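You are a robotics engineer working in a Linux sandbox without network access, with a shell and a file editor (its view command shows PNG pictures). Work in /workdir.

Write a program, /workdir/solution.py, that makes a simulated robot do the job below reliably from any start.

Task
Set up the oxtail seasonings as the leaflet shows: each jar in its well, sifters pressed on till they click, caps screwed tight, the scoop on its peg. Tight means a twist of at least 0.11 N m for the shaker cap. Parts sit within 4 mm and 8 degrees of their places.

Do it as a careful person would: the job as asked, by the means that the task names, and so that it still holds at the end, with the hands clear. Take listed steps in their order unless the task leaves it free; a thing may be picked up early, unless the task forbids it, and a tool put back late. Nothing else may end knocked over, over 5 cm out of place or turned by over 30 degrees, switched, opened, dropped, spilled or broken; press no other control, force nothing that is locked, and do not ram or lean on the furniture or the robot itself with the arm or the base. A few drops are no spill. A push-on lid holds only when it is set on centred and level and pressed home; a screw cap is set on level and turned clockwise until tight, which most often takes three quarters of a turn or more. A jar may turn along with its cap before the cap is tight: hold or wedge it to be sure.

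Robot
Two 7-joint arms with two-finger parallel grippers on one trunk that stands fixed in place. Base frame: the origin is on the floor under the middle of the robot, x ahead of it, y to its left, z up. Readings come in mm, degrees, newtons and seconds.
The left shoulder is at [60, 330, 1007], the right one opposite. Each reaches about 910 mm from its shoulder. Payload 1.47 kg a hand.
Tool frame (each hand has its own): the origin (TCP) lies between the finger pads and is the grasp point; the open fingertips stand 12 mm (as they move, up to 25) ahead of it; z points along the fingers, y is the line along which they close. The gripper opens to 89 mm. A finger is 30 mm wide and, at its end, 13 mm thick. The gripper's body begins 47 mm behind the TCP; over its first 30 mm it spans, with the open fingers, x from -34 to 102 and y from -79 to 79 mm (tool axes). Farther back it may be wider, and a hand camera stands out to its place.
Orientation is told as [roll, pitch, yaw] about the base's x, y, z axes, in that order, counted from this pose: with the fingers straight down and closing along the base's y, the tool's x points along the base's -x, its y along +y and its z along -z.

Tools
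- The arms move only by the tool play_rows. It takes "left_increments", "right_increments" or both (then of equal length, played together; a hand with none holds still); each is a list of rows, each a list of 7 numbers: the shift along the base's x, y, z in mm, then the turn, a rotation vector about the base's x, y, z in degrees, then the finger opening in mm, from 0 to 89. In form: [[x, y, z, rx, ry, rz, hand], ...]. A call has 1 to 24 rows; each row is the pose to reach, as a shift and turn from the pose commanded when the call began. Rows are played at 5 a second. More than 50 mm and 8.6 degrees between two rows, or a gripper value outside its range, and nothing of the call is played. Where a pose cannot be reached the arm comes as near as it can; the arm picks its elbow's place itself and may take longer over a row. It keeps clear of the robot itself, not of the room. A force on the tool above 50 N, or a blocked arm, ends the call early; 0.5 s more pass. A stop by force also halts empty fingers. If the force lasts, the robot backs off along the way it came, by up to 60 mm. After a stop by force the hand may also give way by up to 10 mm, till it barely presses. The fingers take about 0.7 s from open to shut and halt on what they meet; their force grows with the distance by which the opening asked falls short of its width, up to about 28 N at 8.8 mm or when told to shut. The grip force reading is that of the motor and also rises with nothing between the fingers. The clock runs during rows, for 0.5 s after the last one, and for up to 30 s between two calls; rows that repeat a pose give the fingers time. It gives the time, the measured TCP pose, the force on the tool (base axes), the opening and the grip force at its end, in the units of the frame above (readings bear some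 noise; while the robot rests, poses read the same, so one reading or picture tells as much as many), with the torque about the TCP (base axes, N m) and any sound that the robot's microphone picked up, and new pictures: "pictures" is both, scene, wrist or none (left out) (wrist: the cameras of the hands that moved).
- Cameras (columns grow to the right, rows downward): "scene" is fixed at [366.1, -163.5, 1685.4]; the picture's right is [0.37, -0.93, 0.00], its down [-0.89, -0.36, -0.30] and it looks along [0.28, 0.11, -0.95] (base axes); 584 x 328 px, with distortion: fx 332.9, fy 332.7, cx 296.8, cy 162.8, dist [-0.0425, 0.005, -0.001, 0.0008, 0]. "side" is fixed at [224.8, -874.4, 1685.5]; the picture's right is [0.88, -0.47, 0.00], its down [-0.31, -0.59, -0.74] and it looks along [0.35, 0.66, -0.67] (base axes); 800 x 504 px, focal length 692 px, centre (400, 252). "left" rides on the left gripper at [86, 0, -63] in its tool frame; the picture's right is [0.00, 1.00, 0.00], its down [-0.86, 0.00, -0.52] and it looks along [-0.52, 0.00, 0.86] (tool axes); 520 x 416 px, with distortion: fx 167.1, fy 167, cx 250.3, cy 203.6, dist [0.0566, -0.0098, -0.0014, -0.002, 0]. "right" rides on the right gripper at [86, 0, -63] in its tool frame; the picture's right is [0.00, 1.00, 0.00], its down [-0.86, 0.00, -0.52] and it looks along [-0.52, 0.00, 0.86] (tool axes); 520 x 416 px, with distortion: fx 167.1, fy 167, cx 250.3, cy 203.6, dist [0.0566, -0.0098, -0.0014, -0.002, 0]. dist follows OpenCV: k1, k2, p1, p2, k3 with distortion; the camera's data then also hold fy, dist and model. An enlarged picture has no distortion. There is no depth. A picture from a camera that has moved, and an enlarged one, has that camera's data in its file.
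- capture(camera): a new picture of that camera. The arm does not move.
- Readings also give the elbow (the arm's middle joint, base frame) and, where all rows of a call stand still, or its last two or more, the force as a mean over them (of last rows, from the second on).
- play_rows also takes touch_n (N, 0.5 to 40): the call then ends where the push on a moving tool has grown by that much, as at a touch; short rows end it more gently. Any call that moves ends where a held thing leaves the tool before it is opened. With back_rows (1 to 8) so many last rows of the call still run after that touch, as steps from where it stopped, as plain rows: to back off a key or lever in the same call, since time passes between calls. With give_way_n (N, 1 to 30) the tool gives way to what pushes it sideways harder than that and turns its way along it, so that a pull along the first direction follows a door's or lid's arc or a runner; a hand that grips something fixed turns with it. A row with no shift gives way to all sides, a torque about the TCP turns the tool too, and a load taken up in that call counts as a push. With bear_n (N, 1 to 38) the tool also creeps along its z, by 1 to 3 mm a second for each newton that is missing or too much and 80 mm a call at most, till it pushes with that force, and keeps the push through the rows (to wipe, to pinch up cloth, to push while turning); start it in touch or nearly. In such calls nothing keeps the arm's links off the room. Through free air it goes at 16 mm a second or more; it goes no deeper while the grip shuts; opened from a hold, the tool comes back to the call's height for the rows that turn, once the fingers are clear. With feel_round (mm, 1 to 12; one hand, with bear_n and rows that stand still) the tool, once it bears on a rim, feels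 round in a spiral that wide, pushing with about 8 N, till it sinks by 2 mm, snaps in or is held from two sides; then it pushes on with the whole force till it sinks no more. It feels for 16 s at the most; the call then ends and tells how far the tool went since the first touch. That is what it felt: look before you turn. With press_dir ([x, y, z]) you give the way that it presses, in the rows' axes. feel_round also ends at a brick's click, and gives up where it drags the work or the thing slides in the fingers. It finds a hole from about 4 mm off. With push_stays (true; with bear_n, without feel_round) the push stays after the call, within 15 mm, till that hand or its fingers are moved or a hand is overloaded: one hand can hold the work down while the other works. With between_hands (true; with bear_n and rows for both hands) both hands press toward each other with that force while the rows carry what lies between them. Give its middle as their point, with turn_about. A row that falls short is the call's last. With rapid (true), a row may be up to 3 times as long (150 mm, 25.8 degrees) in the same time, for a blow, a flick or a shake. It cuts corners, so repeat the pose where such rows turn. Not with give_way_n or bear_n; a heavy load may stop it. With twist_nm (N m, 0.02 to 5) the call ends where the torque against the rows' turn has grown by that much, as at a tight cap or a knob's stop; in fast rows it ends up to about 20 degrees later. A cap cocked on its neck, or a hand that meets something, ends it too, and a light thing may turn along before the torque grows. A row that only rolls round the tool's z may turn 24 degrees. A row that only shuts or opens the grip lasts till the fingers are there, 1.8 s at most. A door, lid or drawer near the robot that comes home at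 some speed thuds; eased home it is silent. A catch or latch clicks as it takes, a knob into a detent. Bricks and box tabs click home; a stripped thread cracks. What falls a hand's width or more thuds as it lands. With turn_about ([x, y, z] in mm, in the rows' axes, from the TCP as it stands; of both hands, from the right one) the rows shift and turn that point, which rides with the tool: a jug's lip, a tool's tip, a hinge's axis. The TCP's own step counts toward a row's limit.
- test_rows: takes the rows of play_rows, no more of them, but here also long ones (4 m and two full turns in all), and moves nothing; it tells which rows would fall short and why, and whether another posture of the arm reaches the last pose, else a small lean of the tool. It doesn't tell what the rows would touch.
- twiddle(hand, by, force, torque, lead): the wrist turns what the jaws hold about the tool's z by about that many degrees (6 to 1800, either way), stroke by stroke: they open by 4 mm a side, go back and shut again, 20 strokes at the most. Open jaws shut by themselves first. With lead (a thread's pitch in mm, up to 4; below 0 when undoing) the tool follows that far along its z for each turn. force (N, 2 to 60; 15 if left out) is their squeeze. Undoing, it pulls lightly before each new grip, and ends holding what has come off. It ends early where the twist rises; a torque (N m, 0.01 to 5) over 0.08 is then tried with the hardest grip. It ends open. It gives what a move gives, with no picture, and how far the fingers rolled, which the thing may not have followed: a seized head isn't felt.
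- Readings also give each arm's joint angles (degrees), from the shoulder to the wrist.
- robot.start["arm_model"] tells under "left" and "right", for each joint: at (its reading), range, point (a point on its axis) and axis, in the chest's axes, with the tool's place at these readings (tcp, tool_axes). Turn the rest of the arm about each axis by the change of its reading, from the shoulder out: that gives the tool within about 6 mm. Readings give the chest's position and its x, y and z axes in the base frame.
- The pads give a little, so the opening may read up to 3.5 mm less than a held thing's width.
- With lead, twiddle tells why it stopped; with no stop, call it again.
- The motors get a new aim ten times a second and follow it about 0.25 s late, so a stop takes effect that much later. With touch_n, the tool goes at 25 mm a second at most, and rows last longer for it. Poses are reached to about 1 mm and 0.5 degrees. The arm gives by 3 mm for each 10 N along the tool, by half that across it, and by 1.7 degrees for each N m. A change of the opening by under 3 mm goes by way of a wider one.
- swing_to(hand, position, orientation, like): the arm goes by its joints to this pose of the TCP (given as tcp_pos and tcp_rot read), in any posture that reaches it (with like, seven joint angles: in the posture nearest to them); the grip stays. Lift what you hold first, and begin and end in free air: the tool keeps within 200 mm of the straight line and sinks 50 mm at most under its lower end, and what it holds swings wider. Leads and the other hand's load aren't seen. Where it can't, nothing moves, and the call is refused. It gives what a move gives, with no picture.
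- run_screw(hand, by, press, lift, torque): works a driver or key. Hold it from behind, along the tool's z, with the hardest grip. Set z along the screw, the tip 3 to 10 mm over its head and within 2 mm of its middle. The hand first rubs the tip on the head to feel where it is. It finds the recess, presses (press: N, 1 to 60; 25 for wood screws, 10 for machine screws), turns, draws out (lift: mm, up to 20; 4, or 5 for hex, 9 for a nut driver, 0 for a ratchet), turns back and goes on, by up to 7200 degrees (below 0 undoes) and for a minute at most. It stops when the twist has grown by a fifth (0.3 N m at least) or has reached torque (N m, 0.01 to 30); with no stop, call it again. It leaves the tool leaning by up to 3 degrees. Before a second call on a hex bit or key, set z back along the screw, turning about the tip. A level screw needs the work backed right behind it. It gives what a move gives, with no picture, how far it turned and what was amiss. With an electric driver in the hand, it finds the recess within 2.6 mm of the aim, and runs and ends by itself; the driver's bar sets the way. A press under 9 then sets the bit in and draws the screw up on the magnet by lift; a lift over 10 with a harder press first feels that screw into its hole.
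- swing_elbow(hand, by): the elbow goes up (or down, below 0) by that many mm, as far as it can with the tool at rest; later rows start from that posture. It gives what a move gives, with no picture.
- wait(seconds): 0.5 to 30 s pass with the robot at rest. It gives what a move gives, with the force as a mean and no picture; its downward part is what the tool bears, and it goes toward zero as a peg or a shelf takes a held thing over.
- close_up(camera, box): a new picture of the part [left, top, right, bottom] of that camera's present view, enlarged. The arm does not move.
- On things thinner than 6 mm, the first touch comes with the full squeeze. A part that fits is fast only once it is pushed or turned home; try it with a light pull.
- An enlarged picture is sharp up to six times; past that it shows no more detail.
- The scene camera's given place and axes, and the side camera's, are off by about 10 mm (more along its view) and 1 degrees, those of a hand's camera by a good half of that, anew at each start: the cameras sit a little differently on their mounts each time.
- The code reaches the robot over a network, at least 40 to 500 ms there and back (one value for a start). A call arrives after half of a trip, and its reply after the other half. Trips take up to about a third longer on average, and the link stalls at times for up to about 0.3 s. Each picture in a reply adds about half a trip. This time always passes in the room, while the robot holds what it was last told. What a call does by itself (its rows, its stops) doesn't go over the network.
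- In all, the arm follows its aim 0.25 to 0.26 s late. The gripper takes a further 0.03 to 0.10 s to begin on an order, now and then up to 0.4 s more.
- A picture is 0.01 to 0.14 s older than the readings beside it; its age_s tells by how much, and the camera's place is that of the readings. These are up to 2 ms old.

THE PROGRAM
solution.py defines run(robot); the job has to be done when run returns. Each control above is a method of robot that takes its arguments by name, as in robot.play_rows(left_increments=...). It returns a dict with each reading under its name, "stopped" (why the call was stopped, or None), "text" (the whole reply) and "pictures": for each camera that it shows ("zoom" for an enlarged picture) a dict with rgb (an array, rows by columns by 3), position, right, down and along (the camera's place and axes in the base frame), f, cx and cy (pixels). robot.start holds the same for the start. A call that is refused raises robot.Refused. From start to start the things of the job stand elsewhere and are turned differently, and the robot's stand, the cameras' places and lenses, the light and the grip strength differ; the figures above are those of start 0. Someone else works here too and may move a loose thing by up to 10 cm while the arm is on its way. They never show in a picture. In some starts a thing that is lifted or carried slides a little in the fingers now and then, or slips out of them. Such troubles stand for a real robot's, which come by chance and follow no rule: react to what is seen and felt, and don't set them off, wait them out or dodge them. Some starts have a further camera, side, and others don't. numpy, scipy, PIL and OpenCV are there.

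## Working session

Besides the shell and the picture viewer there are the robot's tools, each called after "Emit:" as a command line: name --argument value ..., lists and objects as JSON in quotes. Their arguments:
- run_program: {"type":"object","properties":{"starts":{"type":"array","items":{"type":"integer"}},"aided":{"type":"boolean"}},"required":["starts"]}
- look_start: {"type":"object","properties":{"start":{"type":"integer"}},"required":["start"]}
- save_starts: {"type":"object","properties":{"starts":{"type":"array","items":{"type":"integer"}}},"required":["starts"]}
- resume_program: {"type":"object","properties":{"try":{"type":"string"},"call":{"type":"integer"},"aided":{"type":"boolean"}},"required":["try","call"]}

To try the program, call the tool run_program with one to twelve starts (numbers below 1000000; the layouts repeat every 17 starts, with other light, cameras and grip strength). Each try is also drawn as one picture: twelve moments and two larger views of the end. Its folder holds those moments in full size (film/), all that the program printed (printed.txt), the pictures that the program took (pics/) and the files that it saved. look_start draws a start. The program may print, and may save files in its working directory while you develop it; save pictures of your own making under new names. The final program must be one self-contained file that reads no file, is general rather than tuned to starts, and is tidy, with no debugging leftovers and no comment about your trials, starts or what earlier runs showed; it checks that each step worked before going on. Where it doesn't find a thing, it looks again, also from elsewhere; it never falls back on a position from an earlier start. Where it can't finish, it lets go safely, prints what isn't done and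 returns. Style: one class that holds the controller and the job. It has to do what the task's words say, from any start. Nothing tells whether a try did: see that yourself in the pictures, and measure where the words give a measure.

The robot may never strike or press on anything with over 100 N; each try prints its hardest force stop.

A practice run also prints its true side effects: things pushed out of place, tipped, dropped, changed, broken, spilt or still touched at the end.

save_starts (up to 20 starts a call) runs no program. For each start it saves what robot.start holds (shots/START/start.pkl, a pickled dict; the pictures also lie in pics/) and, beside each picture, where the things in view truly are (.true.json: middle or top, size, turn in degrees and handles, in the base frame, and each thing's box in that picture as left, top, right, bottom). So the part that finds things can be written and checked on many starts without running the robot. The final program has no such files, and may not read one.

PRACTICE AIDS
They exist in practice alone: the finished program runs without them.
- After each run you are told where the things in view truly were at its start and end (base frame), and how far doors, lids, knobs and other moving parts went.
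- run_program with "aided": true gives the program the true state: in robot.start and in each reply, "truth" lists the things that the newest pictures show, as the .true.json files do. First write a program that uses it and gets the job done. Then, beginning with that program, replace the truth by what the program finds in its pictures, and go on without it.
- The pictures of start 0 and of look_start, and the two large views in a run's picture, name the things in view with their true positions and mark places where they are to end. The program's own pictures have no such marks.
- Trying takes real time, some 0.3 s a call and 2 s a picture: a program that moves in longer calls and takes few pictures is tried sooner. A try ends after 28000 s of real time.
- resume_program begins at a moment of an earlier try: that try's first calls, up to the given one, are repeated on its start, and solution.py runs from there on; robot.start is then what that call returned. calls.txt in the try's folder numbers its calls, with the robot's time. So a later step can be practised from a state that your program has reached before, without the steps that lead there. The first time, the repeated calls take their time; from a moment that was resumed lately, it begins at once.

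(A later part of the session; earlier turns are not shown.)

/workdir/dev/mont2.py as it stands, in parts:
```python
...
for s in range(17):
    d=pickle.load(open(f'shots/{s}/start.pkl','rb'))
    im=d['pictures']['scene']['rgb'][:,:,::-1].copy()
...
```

View /workdir/tmp/m0.png

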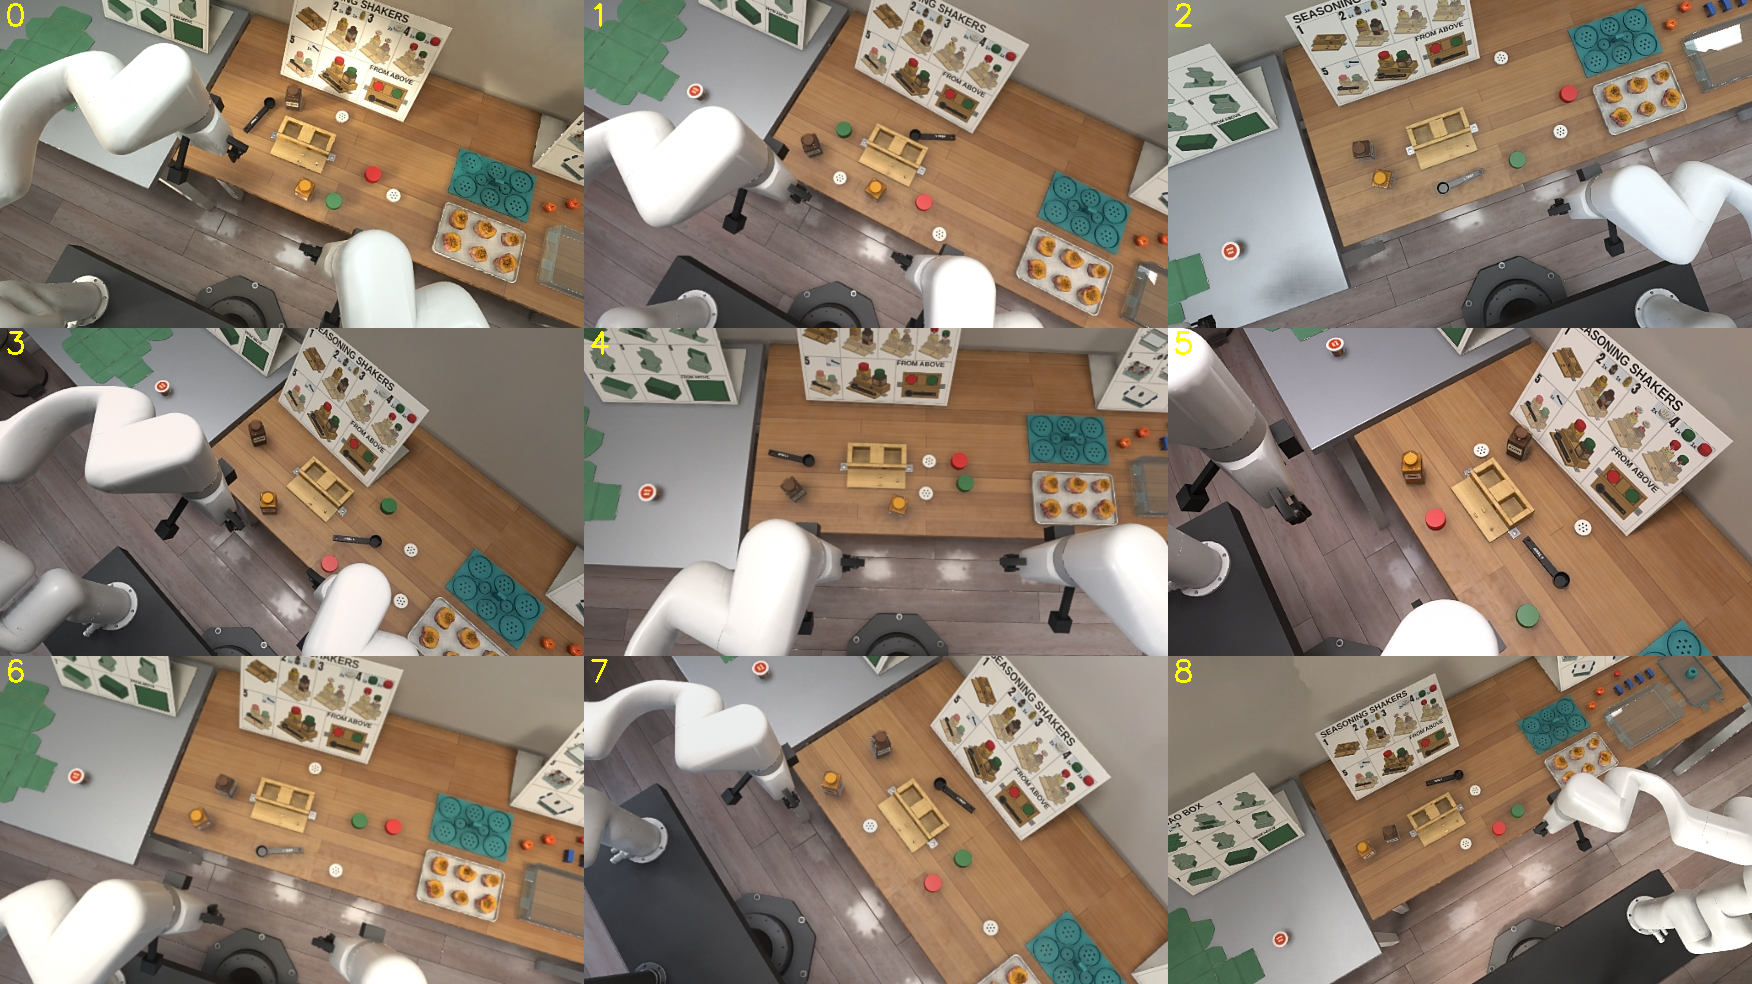

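View /workdir/tmp/m1.png

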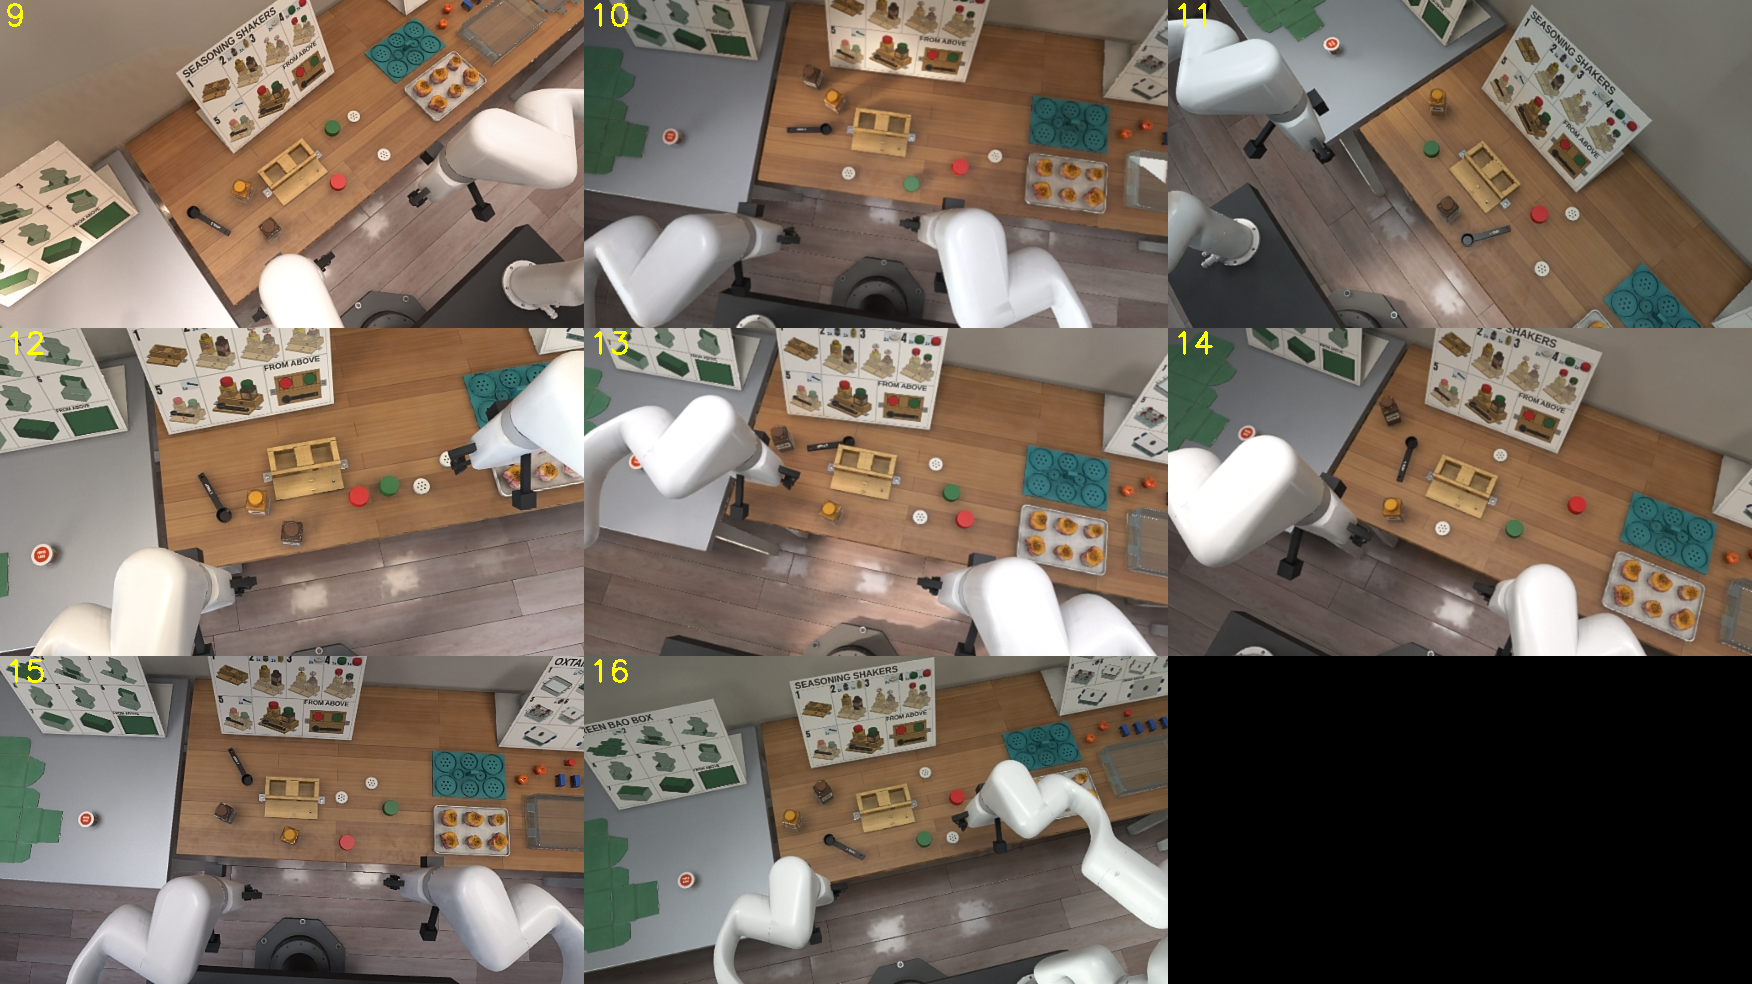

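```bash
cd /workdir; cat > solution.py <<'E'
import numpy as np, pickle
def run(robot):
    print(robot.start.get('truth'))
    out=[]
    for cam,box in [('side',[470,70,690,330]),('side',[470,70,600,170]),('side',[560,130,690,240]),('side',[470,140,580,260]),('side',[520,210,640,330]),('side',[355,215,475,315]),('side',[355,185,475,245]),('side',[340,265,420,370]),('side',[445,325,515,415]),('scene',[265,105,345,180]),('scene',[275,0,455,125]),('left',[160,185,250,255])]:
        r=robot.close_up(camera=cam,box=box)
        p=r['pictures']['zoom']
        print(cam,box,p['rgb'].shape,{k:v for k,v in p.items() if k!='rgb'}, r.get('time'))
    print(r['text'])
E
```

```text
(no output)
```

Emit:
run_program --starts '[0]' --aided true

```text
start 0: the program ran to its end; ended at 7 s after 12 calls; force stops 0; side effects: none; picture: runs/002_start0/film.png
truly, at the start (base frame, mm): square curry jar middle [563.0, -100.0, 790.0], turned 85.0 degrees; square allspice jar middle [813.0, 41.0, 790.0], turned 12.0 degrees; measuring scoop middle [736.0, 124.0, 749.0], turned 165.0 degrees; sifter middle [831.0, -115.0, 744.0], turned -103.0 degrees; shaker cap middle [689.0, -263.0, 751.0], turned -156.0 degrees; sifter middle [654.0, -339.0, 744.0], turned 106.0 degrees; shaker cap middle [571.0, -186.0, 751.0], turned 116.0 degrees
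truly, at the end (base frame, mm): square curry jar middle [563.0, -100.0, 790.0], turned 85.0 degrees; square allspice jar middle [813.0, 41.0, 790.0], turned 12.0 degrees; measuring scoop middle [736.0, 124.0, 749.0], turned 165.0 degrees; sifter middle [831.0, -115.0, 744.0], turned -103.0 degrees; shaker cap middle [689.0, -263.0, 751.0], turned -156.0 degrees; sifter middle [654.0, -339.0, 744.0], turned 106.0 degrees; shaker cap middle [571.0, -186.0, 751.0], turned 116.0 degrees
4, 1685.5]), 'right': array([ 0.884 , -0.4674,  0.    ]), 'down': array([-0.3136, -0.593 , -0.7416]), 'along': array([ 0.3466,  0.6556, -0.6708]), 'f': 2907.9, 'cx': -125.0, 'cy': 470.4, 'age_s': 0.047} None
side [520, 210, 640, 330] (504, 800, 3) {'position': array([ 224.8, -874.4, 1685.5]), 'right': array([ 0.884 , -0.4674,  0.    ]), 'down': array([-0.3136, -0.593 , -0.7416]), 'along': array([ 0.3466,  0.6556, -0.6708]), 'f': 2907.9, 'cx': -356.0, 'cy': 176.4, 'age_s': 0.066} None
side [355, 215, 475, 315] (504, 800, 3) {'position': array([ 224.8, -874.4, 1685.5]), 'right': array([ 0.884 , -0.4674,  0.    ]), 'down': array([-0.3136, -0.593 , -0.7416]), 'along': array([ 0.3466,  0.6556, -0.6708]), 'f': 3489.5, 'cx': 324.4, 'cy': 186.5, 'age_s': 0.046} None
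side [355, 185, 475, 245] (504, 800, 3) {'position': array([ 224.8, -874.4, 1685.5]), 'right': array([ 0.884 , -0.4674,  0.    ]), 'down': array([-0.3136, -0.593 , -0.7416]), 'along': array([ 0.3466,  0.6556, -0.6708]), 'f': 4615.8, 'cx': 300.0, 'cy': 498.7, 'age_s': 0.065} None
side [340, 265, 420, 370] (504, 800, 3) {'position': array([ 224.8, -874.4, 1685.5]), 'right': array([ 0.884 , -0.4674,  0.    ]), 'down': array([-0.3136, -0.593 , -0.7416]), 'along': array([ 0.3466,  0.6556, -0.6708]), 'f': 3323.3, 'cx': 496.0, 'cy': -62.4, 'age_s': 0.074} None
side [445, 325, 515, 415] (504, 800, 3) {'position': array([ 224.8, -874.4, 1685.5]), 'right': array([ 0.884 , -0.4674,  0.    ]), 'down': array([-0.3136, -0.593 , -0.7416]), 'along': array([ 0.3466,  0.6556, -0.6708]), 'f': 3877.2, 'cx': -48.0, 'cy': -408.8, 'age_s': 0.083} None
scene [265, 105, 345, 180] (327, 584, 3) {'position': array([ 366.1, -163.5, 1685.4]), 'right': array([ 0.3737, -0.9275,  0.    ]), 'down': array([-0.8855, -0.3568, -0.2975]), 'along': array([ 0.2759,  0.1112, -0.9547]), 'f': 1450.7, 'cx': 256.3, 'cy': 252.1, 'age_s': 0.082} None
scene [275, 0, 455, 125] (327, 584, 3) {'position': array([ 366.1, -163.5, 1685.4]), 'right': array([ 0.3737, -0.9275,  0.    ]), 'down': array([-0.8855, -0.3568, -0.2975]), 'along': array([ 0.2759,  0.1112, -0.9547]), 'f': 852.4, 'cx': 114.1, 'cy': 424.0, 'age_s': 0.091} None
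left [160, 185, 250, 255] (417, 520, 3) {'position': array([ 427.3,   83.1, 1124.2]), 'right': array([-0.0021,  1.    , -0.0011]), 'down': array([0.8557, 0.0023, 0.5176]), 'along': array([ 5.176e-01,  2.000e-04, -8.557e-01]), 'f': 982.8, 'cx': 521.3, 'cy': 112.6, 'age_s': 0.019} None
5.88 times; it has an f, cx and cy of its own
```

```bash
cd /workdir; ls -R runs/002_start0; cat runs/002_start0/calls.txt; head -c 1500 runs/002_start0/printed.txt; cd runs/002_start0/pics; python3 -c "
import cv2,glob,numpy as np
f=sorted(glob.glob('*zoom*.png')); print(f)
I=[cv2.imread(x) for x in f]
cv2.imwrite('/workdir/tmp/a.png',np.vstack([np.hstack(I[1:3]),np.hstack(I[3:5])]))
cv2.imwrite('/workdir/tmp/b.png',np.vstack([np.hstack(I[5:7]),np.hstack(I[7:9])]))
"
```

```text
runs/002_start0:
calls.txt
film
film.png
pics
printed.txt
solution.py

runs/002_start0/film:
00_0s.png
01_0s.png
02_0s.png
03_6s.png
04_6s.png
05_6s.png
06_6s.png
07_6s.png
08_6s.png
09_7s.png
10_7s.png
11_7s.png

runs/002_start0/pics:
000_left.json
000_left.png
000_right.json
000_right.png
000_scene.json
000_scene.png
000_side.json
000_side.png
001_zoom.json
001_zoom.png
002_zoom.json
002_zoom.png
003_zoom.json
003_zoom.png
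004_zoom.json
004_zoom.png
005_zoom.json
005_zoom.png
006_zoom.json
006_zoom.png
007_zoom.json
007_zoom.png
008_zoom.json
008_zoom.png
009_zoom.json
009_zoom.png
010_zoom.json
010_zoom.png
012_zoom.json
012_zoom.png
013_zoom.json
013_zoom.png
1 0.3 s close_up
2 1.0 s close_up
3 1.5 s close_up
4 2.1 s close_up
5 2.6 s close_up
6 3.1 s close_up
7 3.7 s close_up
8 4.2 s close_up
9 4.8 s close_up
10 5.3 s close_up
11 5.9 s close_up
12 6.4 s close_up
[{'name': 'square curry jar', 'centre': [563.0, -100.0, 790.0], 'size': [46.0, 46.0, 101.0], 'yaw': 85.0, 'tilt': 0, 'foot_top_z': [740.0, 841.0]}, {'name': 'square allspice jar', 'centre': [813.0, 41.0, 790.0], 'size': [46.0, 46.0, 101.0], 'yaw': 12.0, 'tilt': 0, 'foot_top_z': [740.0, 841.0]}, {'name': 'measuring scoop', 'centre': [736.0, 124.0, 749.0], 'size': [138.0, 36.0, 18.0], 'yaw': 165.0, 'tilt': 0, 'foot_top_z': [740.0, 758.0]}, {'name': 'sifter', 'centre': [831.0, -115.0, 744.0], 'size': [38.0, 38.0, 9.0], 'yaw': -103.0, 'tilt': 0, 'foot_top_z': [740.0, 749.0]}, {'name': 'shaker cap', 'centre': [689.0, -263.0, 751.0], 'size': [46.0, 46.0, 23.0], 'yaw': -156.0, 'tilt': 0, 'foot_top_z': [740.0, 763.0]}, {'name': 'sifter', 'centre': [654.0, -339.0, 744.0], 'size': [38.0, 38.0, 9.0], 'yaw': 106.0, 'tilt': 0, 'foot_top_z': [740.0, 749.0]}, {'name': 'shaker cap', 'centre': [571.0, -186.0, 751.0], 'size': [46.0, 46.0, 23.0], 'yaw': 116.0, 'tilt': 0, 'foot_top_z': [740.0, 763.0]}]
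side [470, 70, 690, 330] (504, 800, 3) {'position': array([ 224.8, -874.4, 1685.5]), 'right': array([ 0.884 , -0.4674,  0.    ]), 'down': array([-0.3136, -0.593 , -0.7416]), 'along': array([ 0.3466,  0.6556, -0.6708]), 'f': 1342.1, 'cx': 51.1, 'cy': 352.8, 'age_s': 0.069} None
side [470, 70, 600, 170] (504, 800, 3) {'position': array([ 224.8, -874.4, 1685.5]), 'right': array([ 0.884 , -0.4674,  0.    ]), 'down': array([-0.3136, -0.593 , -0.7416]), 'along': array([ 0.3466,  0.6556, -0.6708]), 'f': ['001_zoom.png', '002_zoom.png', '003_zoom.png', '004_zoom.png', '005_zoom.png', '006_zoom.png', '007_zoom.png', '008_zoom.png', '009_zoom.png', '010_zoom.png', '012_zoom.png', '013_zoom.png']
```

View /workdir/tmp/a.png

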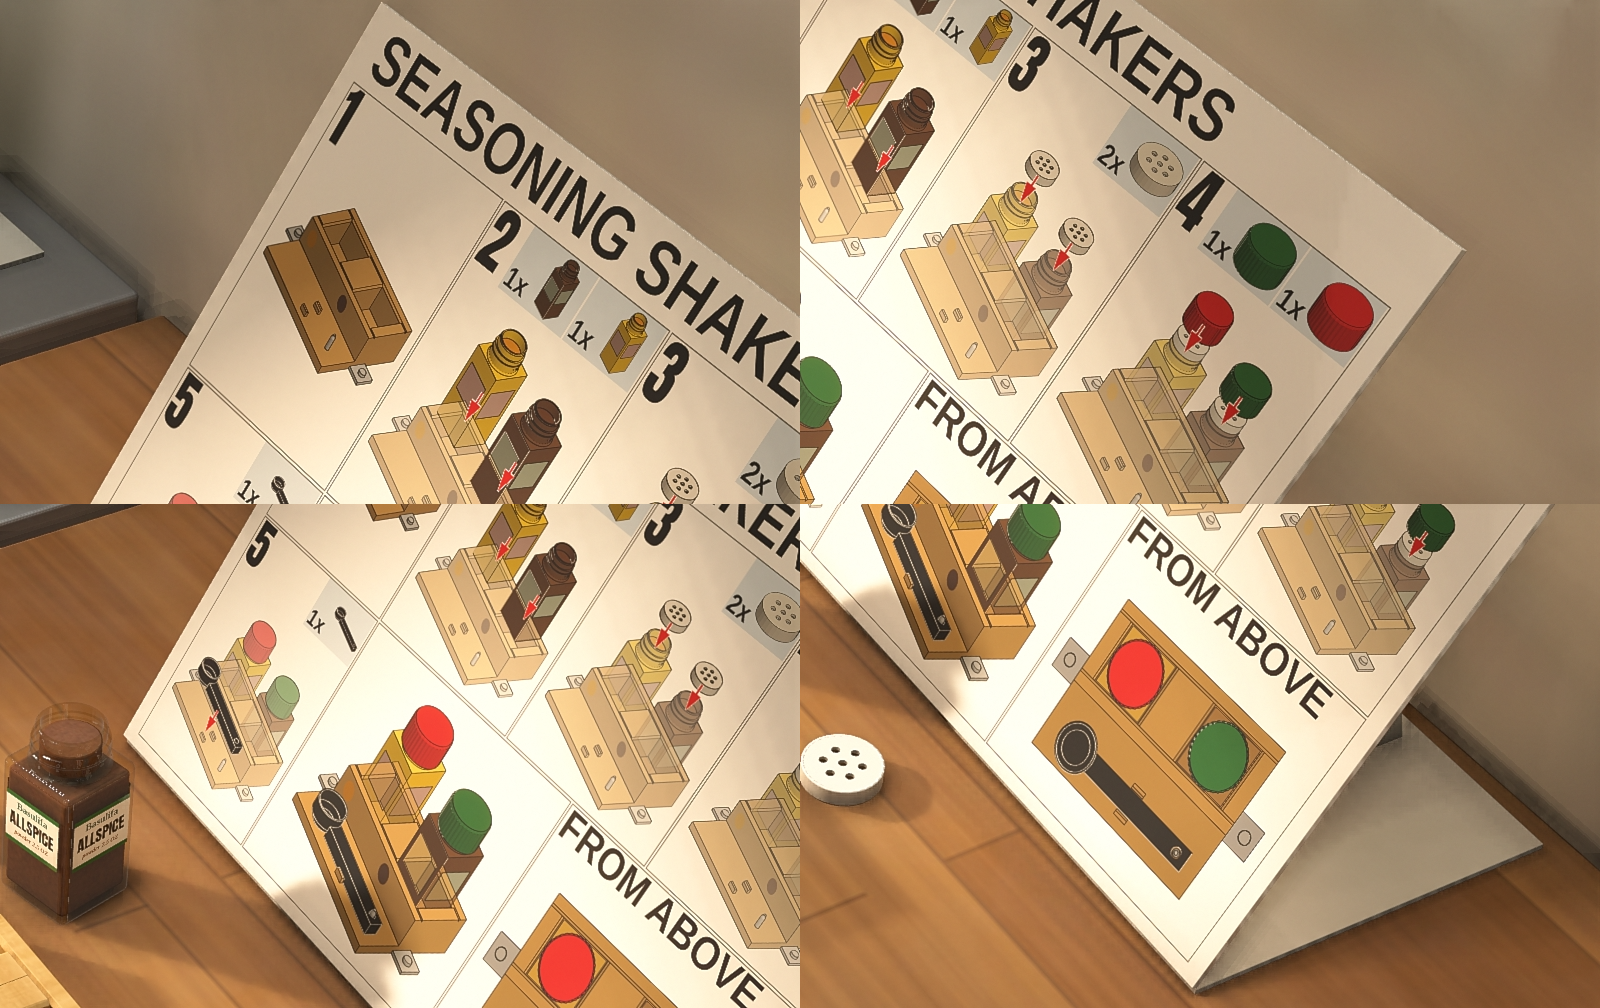

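View /workdir/tmp/b.png

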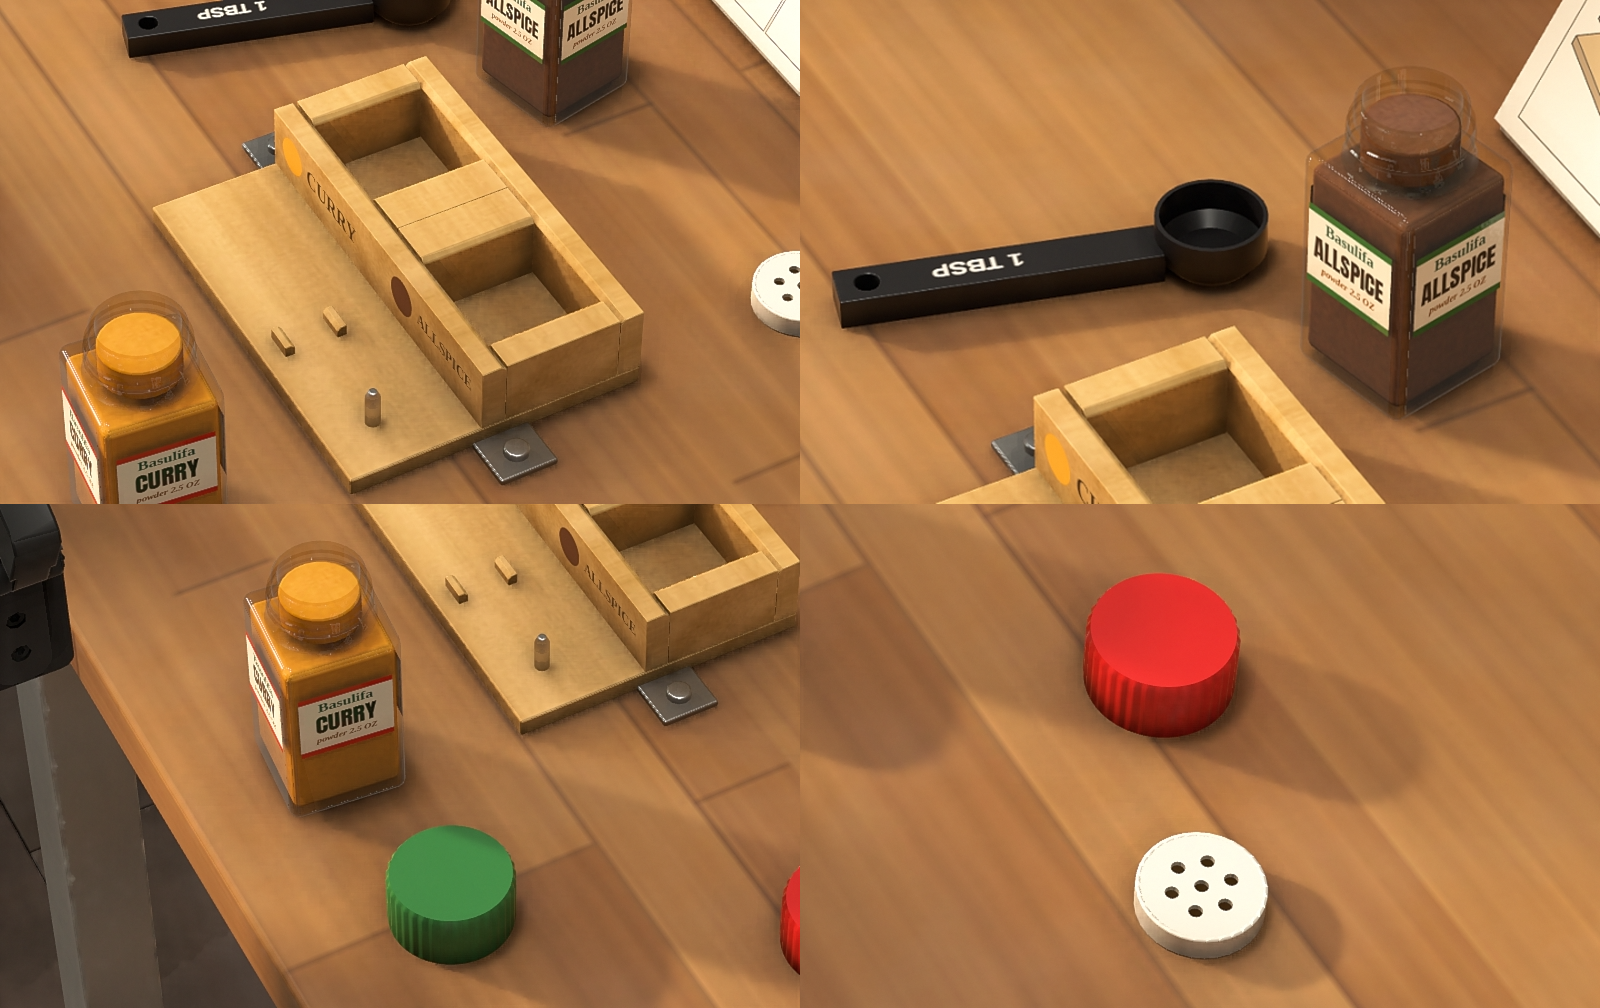

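View /workdir/runs/002_start0/film.png

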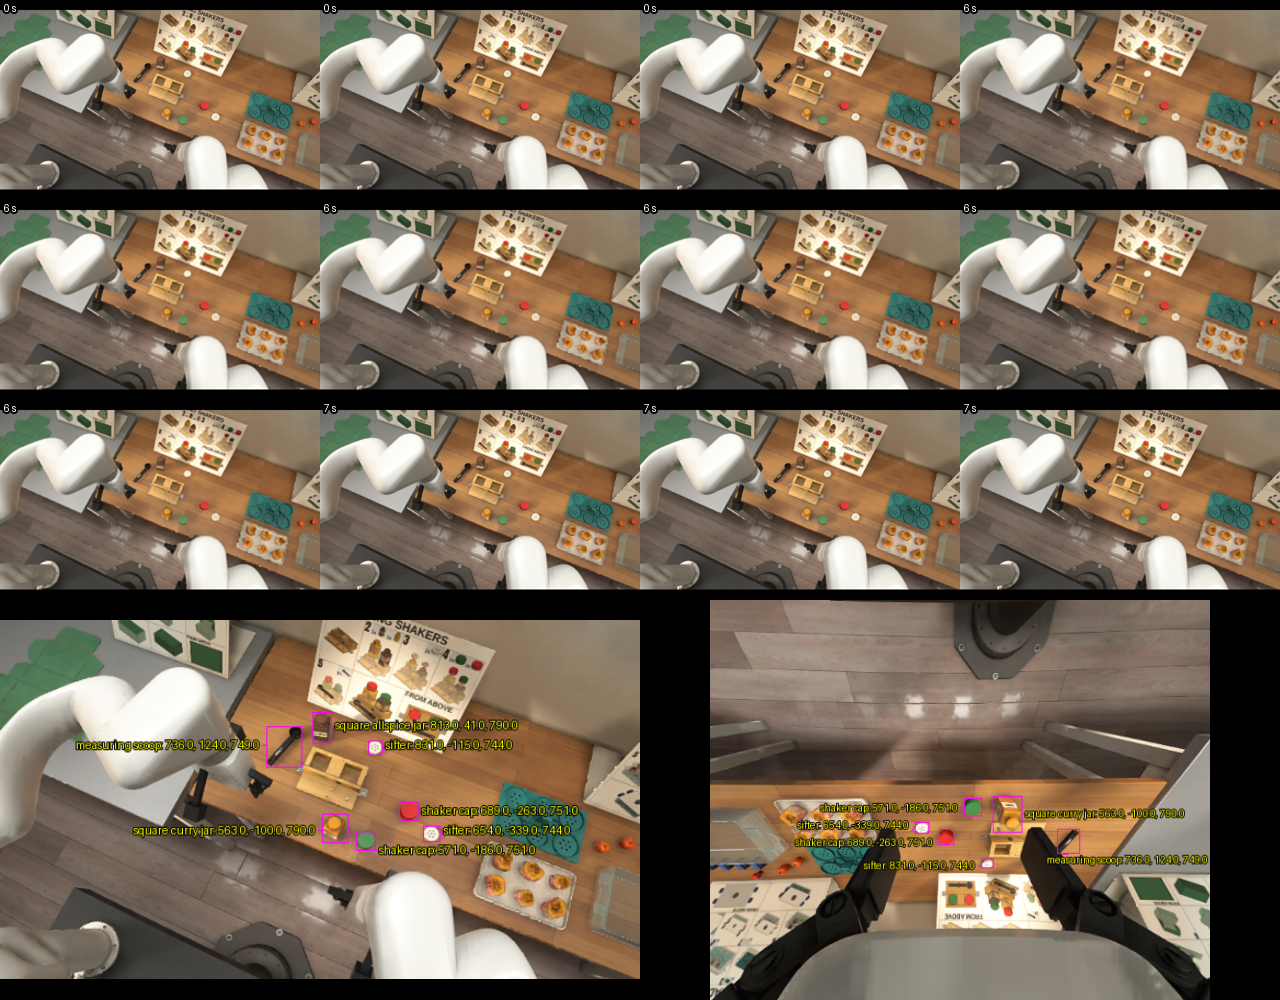

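```bash
cd /workdir; cat > dev/cam.py <<'E'
import numpy as np, cv2, json
def proj(p,X):
    X=np.asarray(X,float)
    R=np.array([p['right'],p['down'],p['along']],float)
    c=(X-np.array(p['position']))@R.T
    x=c[...,0]/c[...,2]; y=c[...,1]/c[...,2]
    if p.get('dist') is not None:
        k1,k2,p1,p2,k3=p['dist']; r2=x*x+y*y; g=1+k1*r2+k2*r2*r2+k3*r2**3
        x,y=x*g+2*p1*x*y+p2*(r2+2*x*x), y*g+p1*(r2+2*y*y)+2*p2*x*y
    return np.stack([p['f']*x+p['cx'],p.get('fy',p['f'])*y+p['cy']],-1)
def ortho(p,x0,x1,y0,y1,z,res):
    xs=np.arange(x1,x0,-res); ys=np.arange(y1,y0,-res)
    X=np.stack(np.meshgrid(xs,ys,indexing='ij')+(np.full((len(xs),len(ys)),z),),-1)
    uv=proj(p,X).astype(np.float32)
    return cv2.remap(p['rgb'],uv[...,0],uv[...,1],cv2.INTER_CUBIC)
def load(f):
    p=json.load(open(f.replace('.png','.json'))); p['rgb']=cv2.imread(f)[:,:,::-1].copy(); return p
E
cat > dev/mont3.py <<'E'
import pickle, numpy as np, cv2, sys
sys.path.insert(0,'dev'); from cam import *
ims=[]
for s in range(17):
    d=pickle.load(open(f'shots/{s}/start.pkl','rb'))
    im=ortho(d['pictures']['scene'],480,980,-500,500,760.,2.2)[:,:,::-1].copy()
    for sy in (330,-330): cv2.circle(im,(int((500-sy)/2.2),int((980-60)/2.2)),int(716/2.2),(255,0,0),1)
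    cv2.putText(im,str(s),(5,25),0,1,(0,255,255),2)
    ims.append(im)
ims+= [np.zeros_like(im)]*3
cv2.imwrite('tmp/m0.png',np.vstack([np.hstack(ims[i:i+4]) for i in range(0,20,4)]))
E
python3 dev/mont3.py; python3 -c "import torch" ; python3 -c "import sklearn"; python3 -c "import matplotlib"; python3 -c "import mujoco"; python3 --version
```

```text
Python 3.13.15Traceback (most recent call last):
  File "<string>", line 1, in <module>
    import torch
ModuleNotFoundError: No module named 'torch'
Traceback (most recent call last):
  File "<string>", line 1, in <module>
    import sklearn
ModuleNotFoundError: No module named 'sklearn'
Traceback (most recent call last):
  File "<string>", line 1, in <module>
    import matplotlib
ModuleNotFoundError: No module named 'matplotlib'
```

View /workdir/tmp/m0.png

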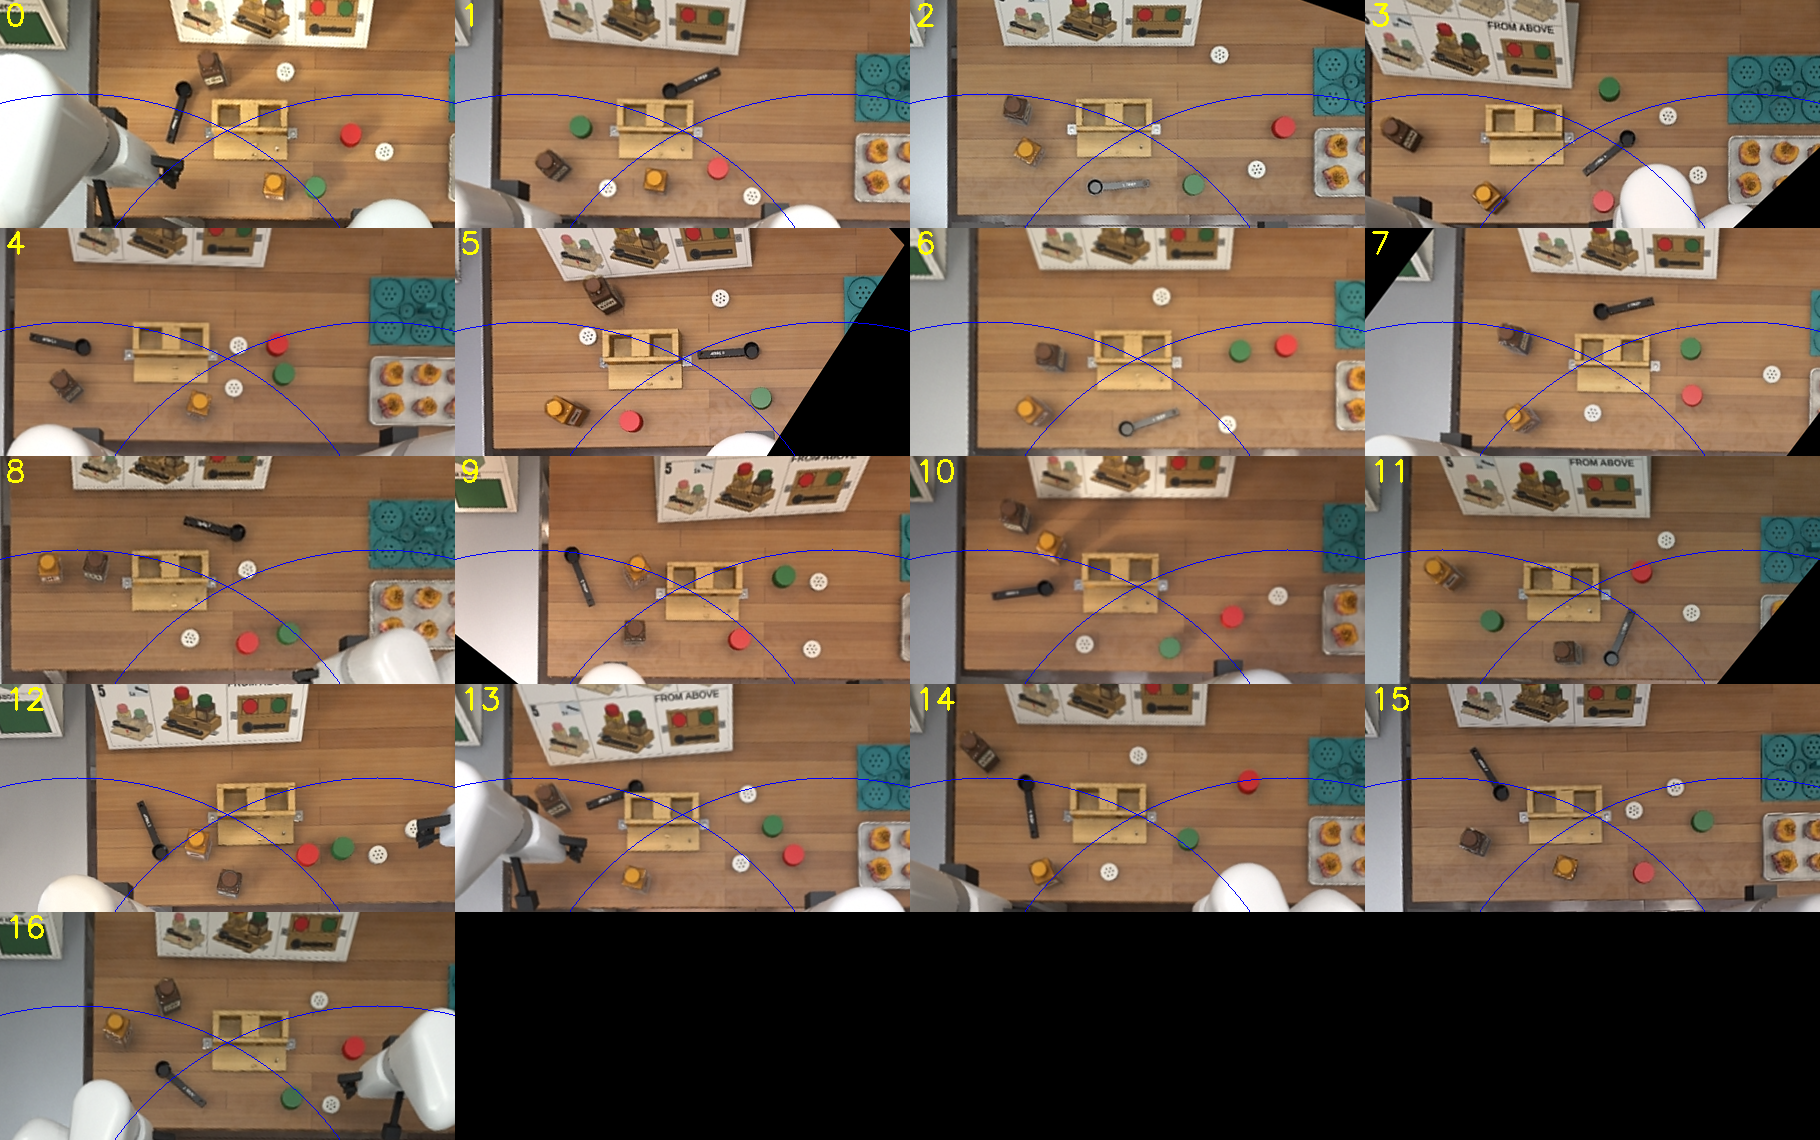

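```bash
cd /workdir; cat > dev/base.py <<'E'
import numpy as np, pickle, cv2
from scipy.spatial.transform import Rotation as Rot
R0=np.diag([-1.,1.,-1.])
def rot(yaw=0,lean=0,roll=0):
    # lean>0: fingers point away from the camera side (outward at yaw 0)
    return (Rot.from_euler('z',yaw,degrees=True)*Rot.from_euler('y',-lean,degrees=True)*Rot.from_euler('x',roll,degrees=True)).as_matrix()@R0
class B:
    def __init__(s,robot):
        s.r=robot; s.last=robot.start; s.w={h:robot.start[h+'_width'] for h in('left','right')}; s.log=[]
    def pose(s,h):
        return np.array(s.last[h+'_tcp_pos'],float), Rot.from_euler('xyz',s.last[h+'_tcp_rot'],degrees=True).as_matrix()@R0
    def go(s,h,p=None,R=None,w=None,step=45,hold=1,**kw):
        for it in range(5):
            p0,Ra=s.pose(h)
            if p is None:p=p0
            if R is None:R=Ra
            if w is not None: s.w[h]=w
            d=np.array(p)-p0; rv=Rot.from_matrix(R@Ra.T).as_rotvec(degrees=True)
            n=int(max(1,np.ceil(np.linalg.norm(d)/step),np.ceil(np.linalg.norm(rv)/8.4)))
            rows=[[*map(float,d*k/n),*map(float,rv*k/n),float(min(89,s.w[h]))] for k in range(1,n+1)]
            rows=(rows+[rows[-1]]*hold)[:24]
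            s.last=s.r.play_rows(**{h+'_increments':rows},**kw)
            if n<=24: break
        p0,Ra=s.pose(h)
        print('go',h,np.round(p,1),'err',np.round(p0-p,1),np.round(Rot.from_matrix(Ra@R.T).as_rotvec(degrees=True),1),s.last['stopped'],'t',s.last['time'],'J',s.last[h+'_joint angles'],'w',s.last[h+'_width'],'F',s.last[h+'_force'])
        return s.last
    def zoom(s,cam,X,half,ref=None,tag=''):
        if cam in('left','right'):
            p,R=s.pose(cam); c=s.r.start['pictures'][cam].copy()
            c['position']=p+R@[86,0,-63]; c['right']=R@[0,1,0]; c['down']=R@[-.8557,0,-.5175]; c['along']=R@[-.5175,0,.8557]
        else: c=s.r.start['pictures'][cam]
        uv=proj(c,X); H,W=c['rgb'].shape[:2]
        hp=half*c['f']/np.dot(np.array(X)-c['position'],c['along'])
        box=[max(0,uv[0]-hp),max(0,uv[1]-hp*H/W),min(W,uv[0]+hp),min(H,uv[1]+hp*H/W)]
        r=s.r.close_up(camera=cam,box=[int(round(b)) for b in box]); z=r['pictures']['zoom']
        z=dict(z); z['cam']=cam; z['tag']=tag; z['read']={k:v for k,v in s.last.items() if k not in('pictures','text','arm_model')}
        s.log.append(z); return z
    def cap(s,cam,tag=''):
        z=dict(s.r.capture(camera=cam)['pictures'][cam]); z['cam']=cam; z['tag']=tag; z['read']={k:v for k,v in s.last.items() if k not in('pictures','text','arm_model')}
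        s.log.append(z); return z
    def save(s): pickle.dump(s.log,open('log.pkl','wb'))
    def view(s,h,X,yaw,lean,dist,off=0):
        R=rot(yaw,lean); a=Rot.from_euler('y',off,degrees=True).apply([-.5175,0,.8557])
        return s.go(h,np.array(X)-R@a*dist-R@[86,0,-63],R)
def proj(p,X):
    X=np.asarray(X,float)
    R=np.array([p['right'],p['down'],p['along']],float)
    c=(X-np.array(p['position']))@R.T
    x=c[...,0]/c[...,2]; y=c[...,1]/c[...,2]
    if p.get('dist') is not None:
        k1,k2,p1,p2,k3=p['dist']; r2=x*x+y*y; g=1+k1*r2+k2*r2*r2+k3*r2**3
        x,y=x*g+2*p1*x*y+p2*(r2+2*x*x), y*g+p1*(r2+2*y*y)+2*p2*x*y
    return np.stack([p['f']*x+p['cx'],p.get('fy',p['f'])*y+p['cy']],-1)
E
cat dev/base.py - > solution.py <<'E'
def run(robot):
    b=B(robot)
    b.go('left',[450,350,1060],rot(0))
    C=[695,-50,765]
    for yaw,lean,dist,off in [(0,0,230,10),(0,-15,230,15),(0,15,260,15),(-45,0,230,10),(-90,0,230,10),(-90,-15,230,15),(-135,10,230,10),(-45,20,260,10)]:
        b.view('right',C,yaw,lean,dist,off); b.zoom('right',C,120,tag='rack')
    print(b.last['text'])
    b.cap('right')
    b.go('right',[500,-120,1150],rot(0))
    b.go('right',[600,-120,1200],rot(0,60))
    b.go('right',[600,-120,1200],rot(0,90))
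    for w in (89,46,18):
        b.go('right',w=w,hold=4)
        b.zoom('scene',[540,-120,1200],190,tag='grip')
    b.go('right',[600,-120,1200],Rot.from_euler('x',-90,degrees=True).as_matrix()@rot(0,90),w=38)
    b.zoom('scene',[540,-120,1200],190,tag='grip')
    b.zoom('side',[540,-120,1200],190,tag='grip') if 0 else 0
    b.save()
E
```

```text
(no output)
```

Emit:
run_program --starts '[0]'

```text
start 0: the program ran to its end; ended at 44 s after 29 calls; force stops 0; side effects: none; picture: runs/003_start0/film.png
truly, at the start (base frame, mm): square curry jar middle [563.0, -100.0, 790.0], turned 85.0 degrees; square allspice jar middle [813.0, 41.0, 790.0], turned 12.0 degrees; measuring scoop middle [736.0, 124.0, 749.0], turned 165.0 degrees; sifter middle [831.0, -115.0, 744.0], turned -103.0 degrees; shaker cap middle [689.0, -263.0, 751.0], turned -156.0 degrees; sifter middle [654.0, -339.0, 744.0], turned 106.0 degrees; shaker cap middle [571.0, -186.0, 751.0], turned 116.0 degrees
truly, at the end (base frame, mm): square curry jar middle [563.0, -100.0, 790.0], turned 85.0 degrees; square allspice jar middle [813.0, 41.0, 790.0], turned 12.0 degrees; measuring scoop middle [736.0, 124.0, 749.0], turned 165.0 degrees; sifter middle [831.0, -115.0, 744.0], turned -103.0 degrees; shaker cap middle [689.0, -263.0, 751.0], turned -156.0 degrees; sifter middle [654.0, -339.0, 744.0], turned 106.0 degrees; shaker cap middle [571.0, -186.0, 751.0], turned 116.0 degrees; pepper sauce pot middle [595.0, 590.0, 756.0], turned -90.0 degrees
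3 -0.1] None t 12.9 J [39.0, 60.5, -43.0, 41.0, 36.4, 87.6, -122.5] w 89.0 F [-0.4, -0.6, 0.1]
go right [695.  -53.  916.5] err [-1.1  0.1  0.3] [-0.3 -0.1  0.1] None t 15.9 J [42.2, 60.8, -49.8, 44.0, 41.6, 87.6, -79.9] w 89.0 F [0.4, -0.3, -0.2]
go right [ 695.  -112.1  911.8] err [-0.2 -0.8  2. ] [-0.  -0.1 -0.1] None t 18.0 J [41.8, 49.7, -48.0, 67.6, 50.9, 78.2, -96.3] w 89.0 F [1.3, 0.2, -0.1]
go right [711.5 -33.5 914.7] err [ -6.8 -30.3  -2.7] [ 9.1 -3.9 16.9] None t 20.7 J [31.1, 68.8, -47.7, 24.1, 45.0, 96.3, -48.6] w 89.0 F [0.1, 0.2, 1.0]
go right [646.4  -1.4 931. ] err [-1.3  0.9 -0.7] [-0.2 -0.1 -0. ] None t 24.1 J [65.5, 50.5, -51.0, 68.5, 18.8, 68.9, -111.8] w 89.0 F [0.2, 0.8, 0.7]
time: 24.1
left_tcp_pos: [450.2, 349.8, 1058.0]
left_tcp_rot: [0.0, 0.0, 0.1]
left_force: [-0.3, 0.3, -0.2]
left_torque: [-0.01, -0.03, 0.02]
left_width: 88.7
left_grasp_force: 0.1
left_joint angles: [26.7, -19.2, -25.0, 119.4, -8.2, 78.3, -175.3]
left_elbow: [22.2, 374.1, 1299.9]
right_tcp_pos: [645.1, -0.5, 930.3]
right_tcp_rot: [-0.1, -20.2, -45.0]
right_force: [0.2, 0.8, 0.7]
right_torque: [0.0, 0.0, -0.03]
right_width: 89.0
right_grasp_force: 0.0
right_joint angles: [65.5, 50.5, -51.0, 68.5, 18.8, 68.9, -111.8]
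right_elbow: [199.1, -120.2, 1167.0]
right joints allow a turn about the tool's z of: [300.0, -70.0]
chest position: [0.0, -0.0, 1007.2]
chest axes: [[1.0, 0.0, 0.0], [0.0, 1.0, 0.0], [0.0, 0.0, 1.0]]
go right [ 500 -120 1150] err [ 1.5 -3.3  0.3] [ 0.1 -0.1  0.1] None t 27.8 J [73.3, 7.0, -53.1, 81.3, 5.7, 94.3, -159.2] w 89.0 F [-0.3, 0.6, 0.3]
go right [ 600 -120 1200] err [-1.7  2.6  1.7] [-0.1  0.5  0. ] None t 30.5 J [69.8, -15.8, -37.9, 114.9, -64.8, 37.2, -111.9] w 89.0 F [0.0, 0.0, 0.4]
go right [ 600 -120 1200] err [ 0.2  0.4 -1. ] [-0.1 -0.1  0. ] None t 32.3 J [61.0, -15.7, -29.5, 126.3, -126.3, 41.3, -54.9] w 89.0 F [0.2, -0.1, -0.2]
go right [ 600.2 -119.6 1199. ] err [ 0.2 -0.2 -0.1] [ 0.1  0.1 -0.1] None t 34.2 J [61.0, -15.7, -29.5, 126.3, -126.2, 41.3, -54.9] w 89.0 F [-0.8, 0.3, -0.2]
go right [ 600.4 -119.8 1198.9] err [0. 0. 0.] [-0.  0. -0.] None t 37.2 J [61.0, -15.7, -29.5, 126.3, -126.2, 41.3, -54.9] w 46.3 F [-0.2, 0.1, 0.0]
go right [ 600.4 -119.8 1198.9] err [0. 0. 0.] [ 0. -0.  0.] None t 40.0 J [61.0, -15.7, -29.5, 126.3, -126.2, 41.3, -54.9] w 18.4 F [-0.1, 0.4, 0.0]
go right [ 600 -120 1200] err [ 0.4 -0.3  0.1] [ 0.1 -0.1  0.2] None t 43.8 J [53.7, -14.9, -23.4, 125.9, -126.3, 39.2, -143.3] w 38.3 F [-0.4, 0.4, 0.0]
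```

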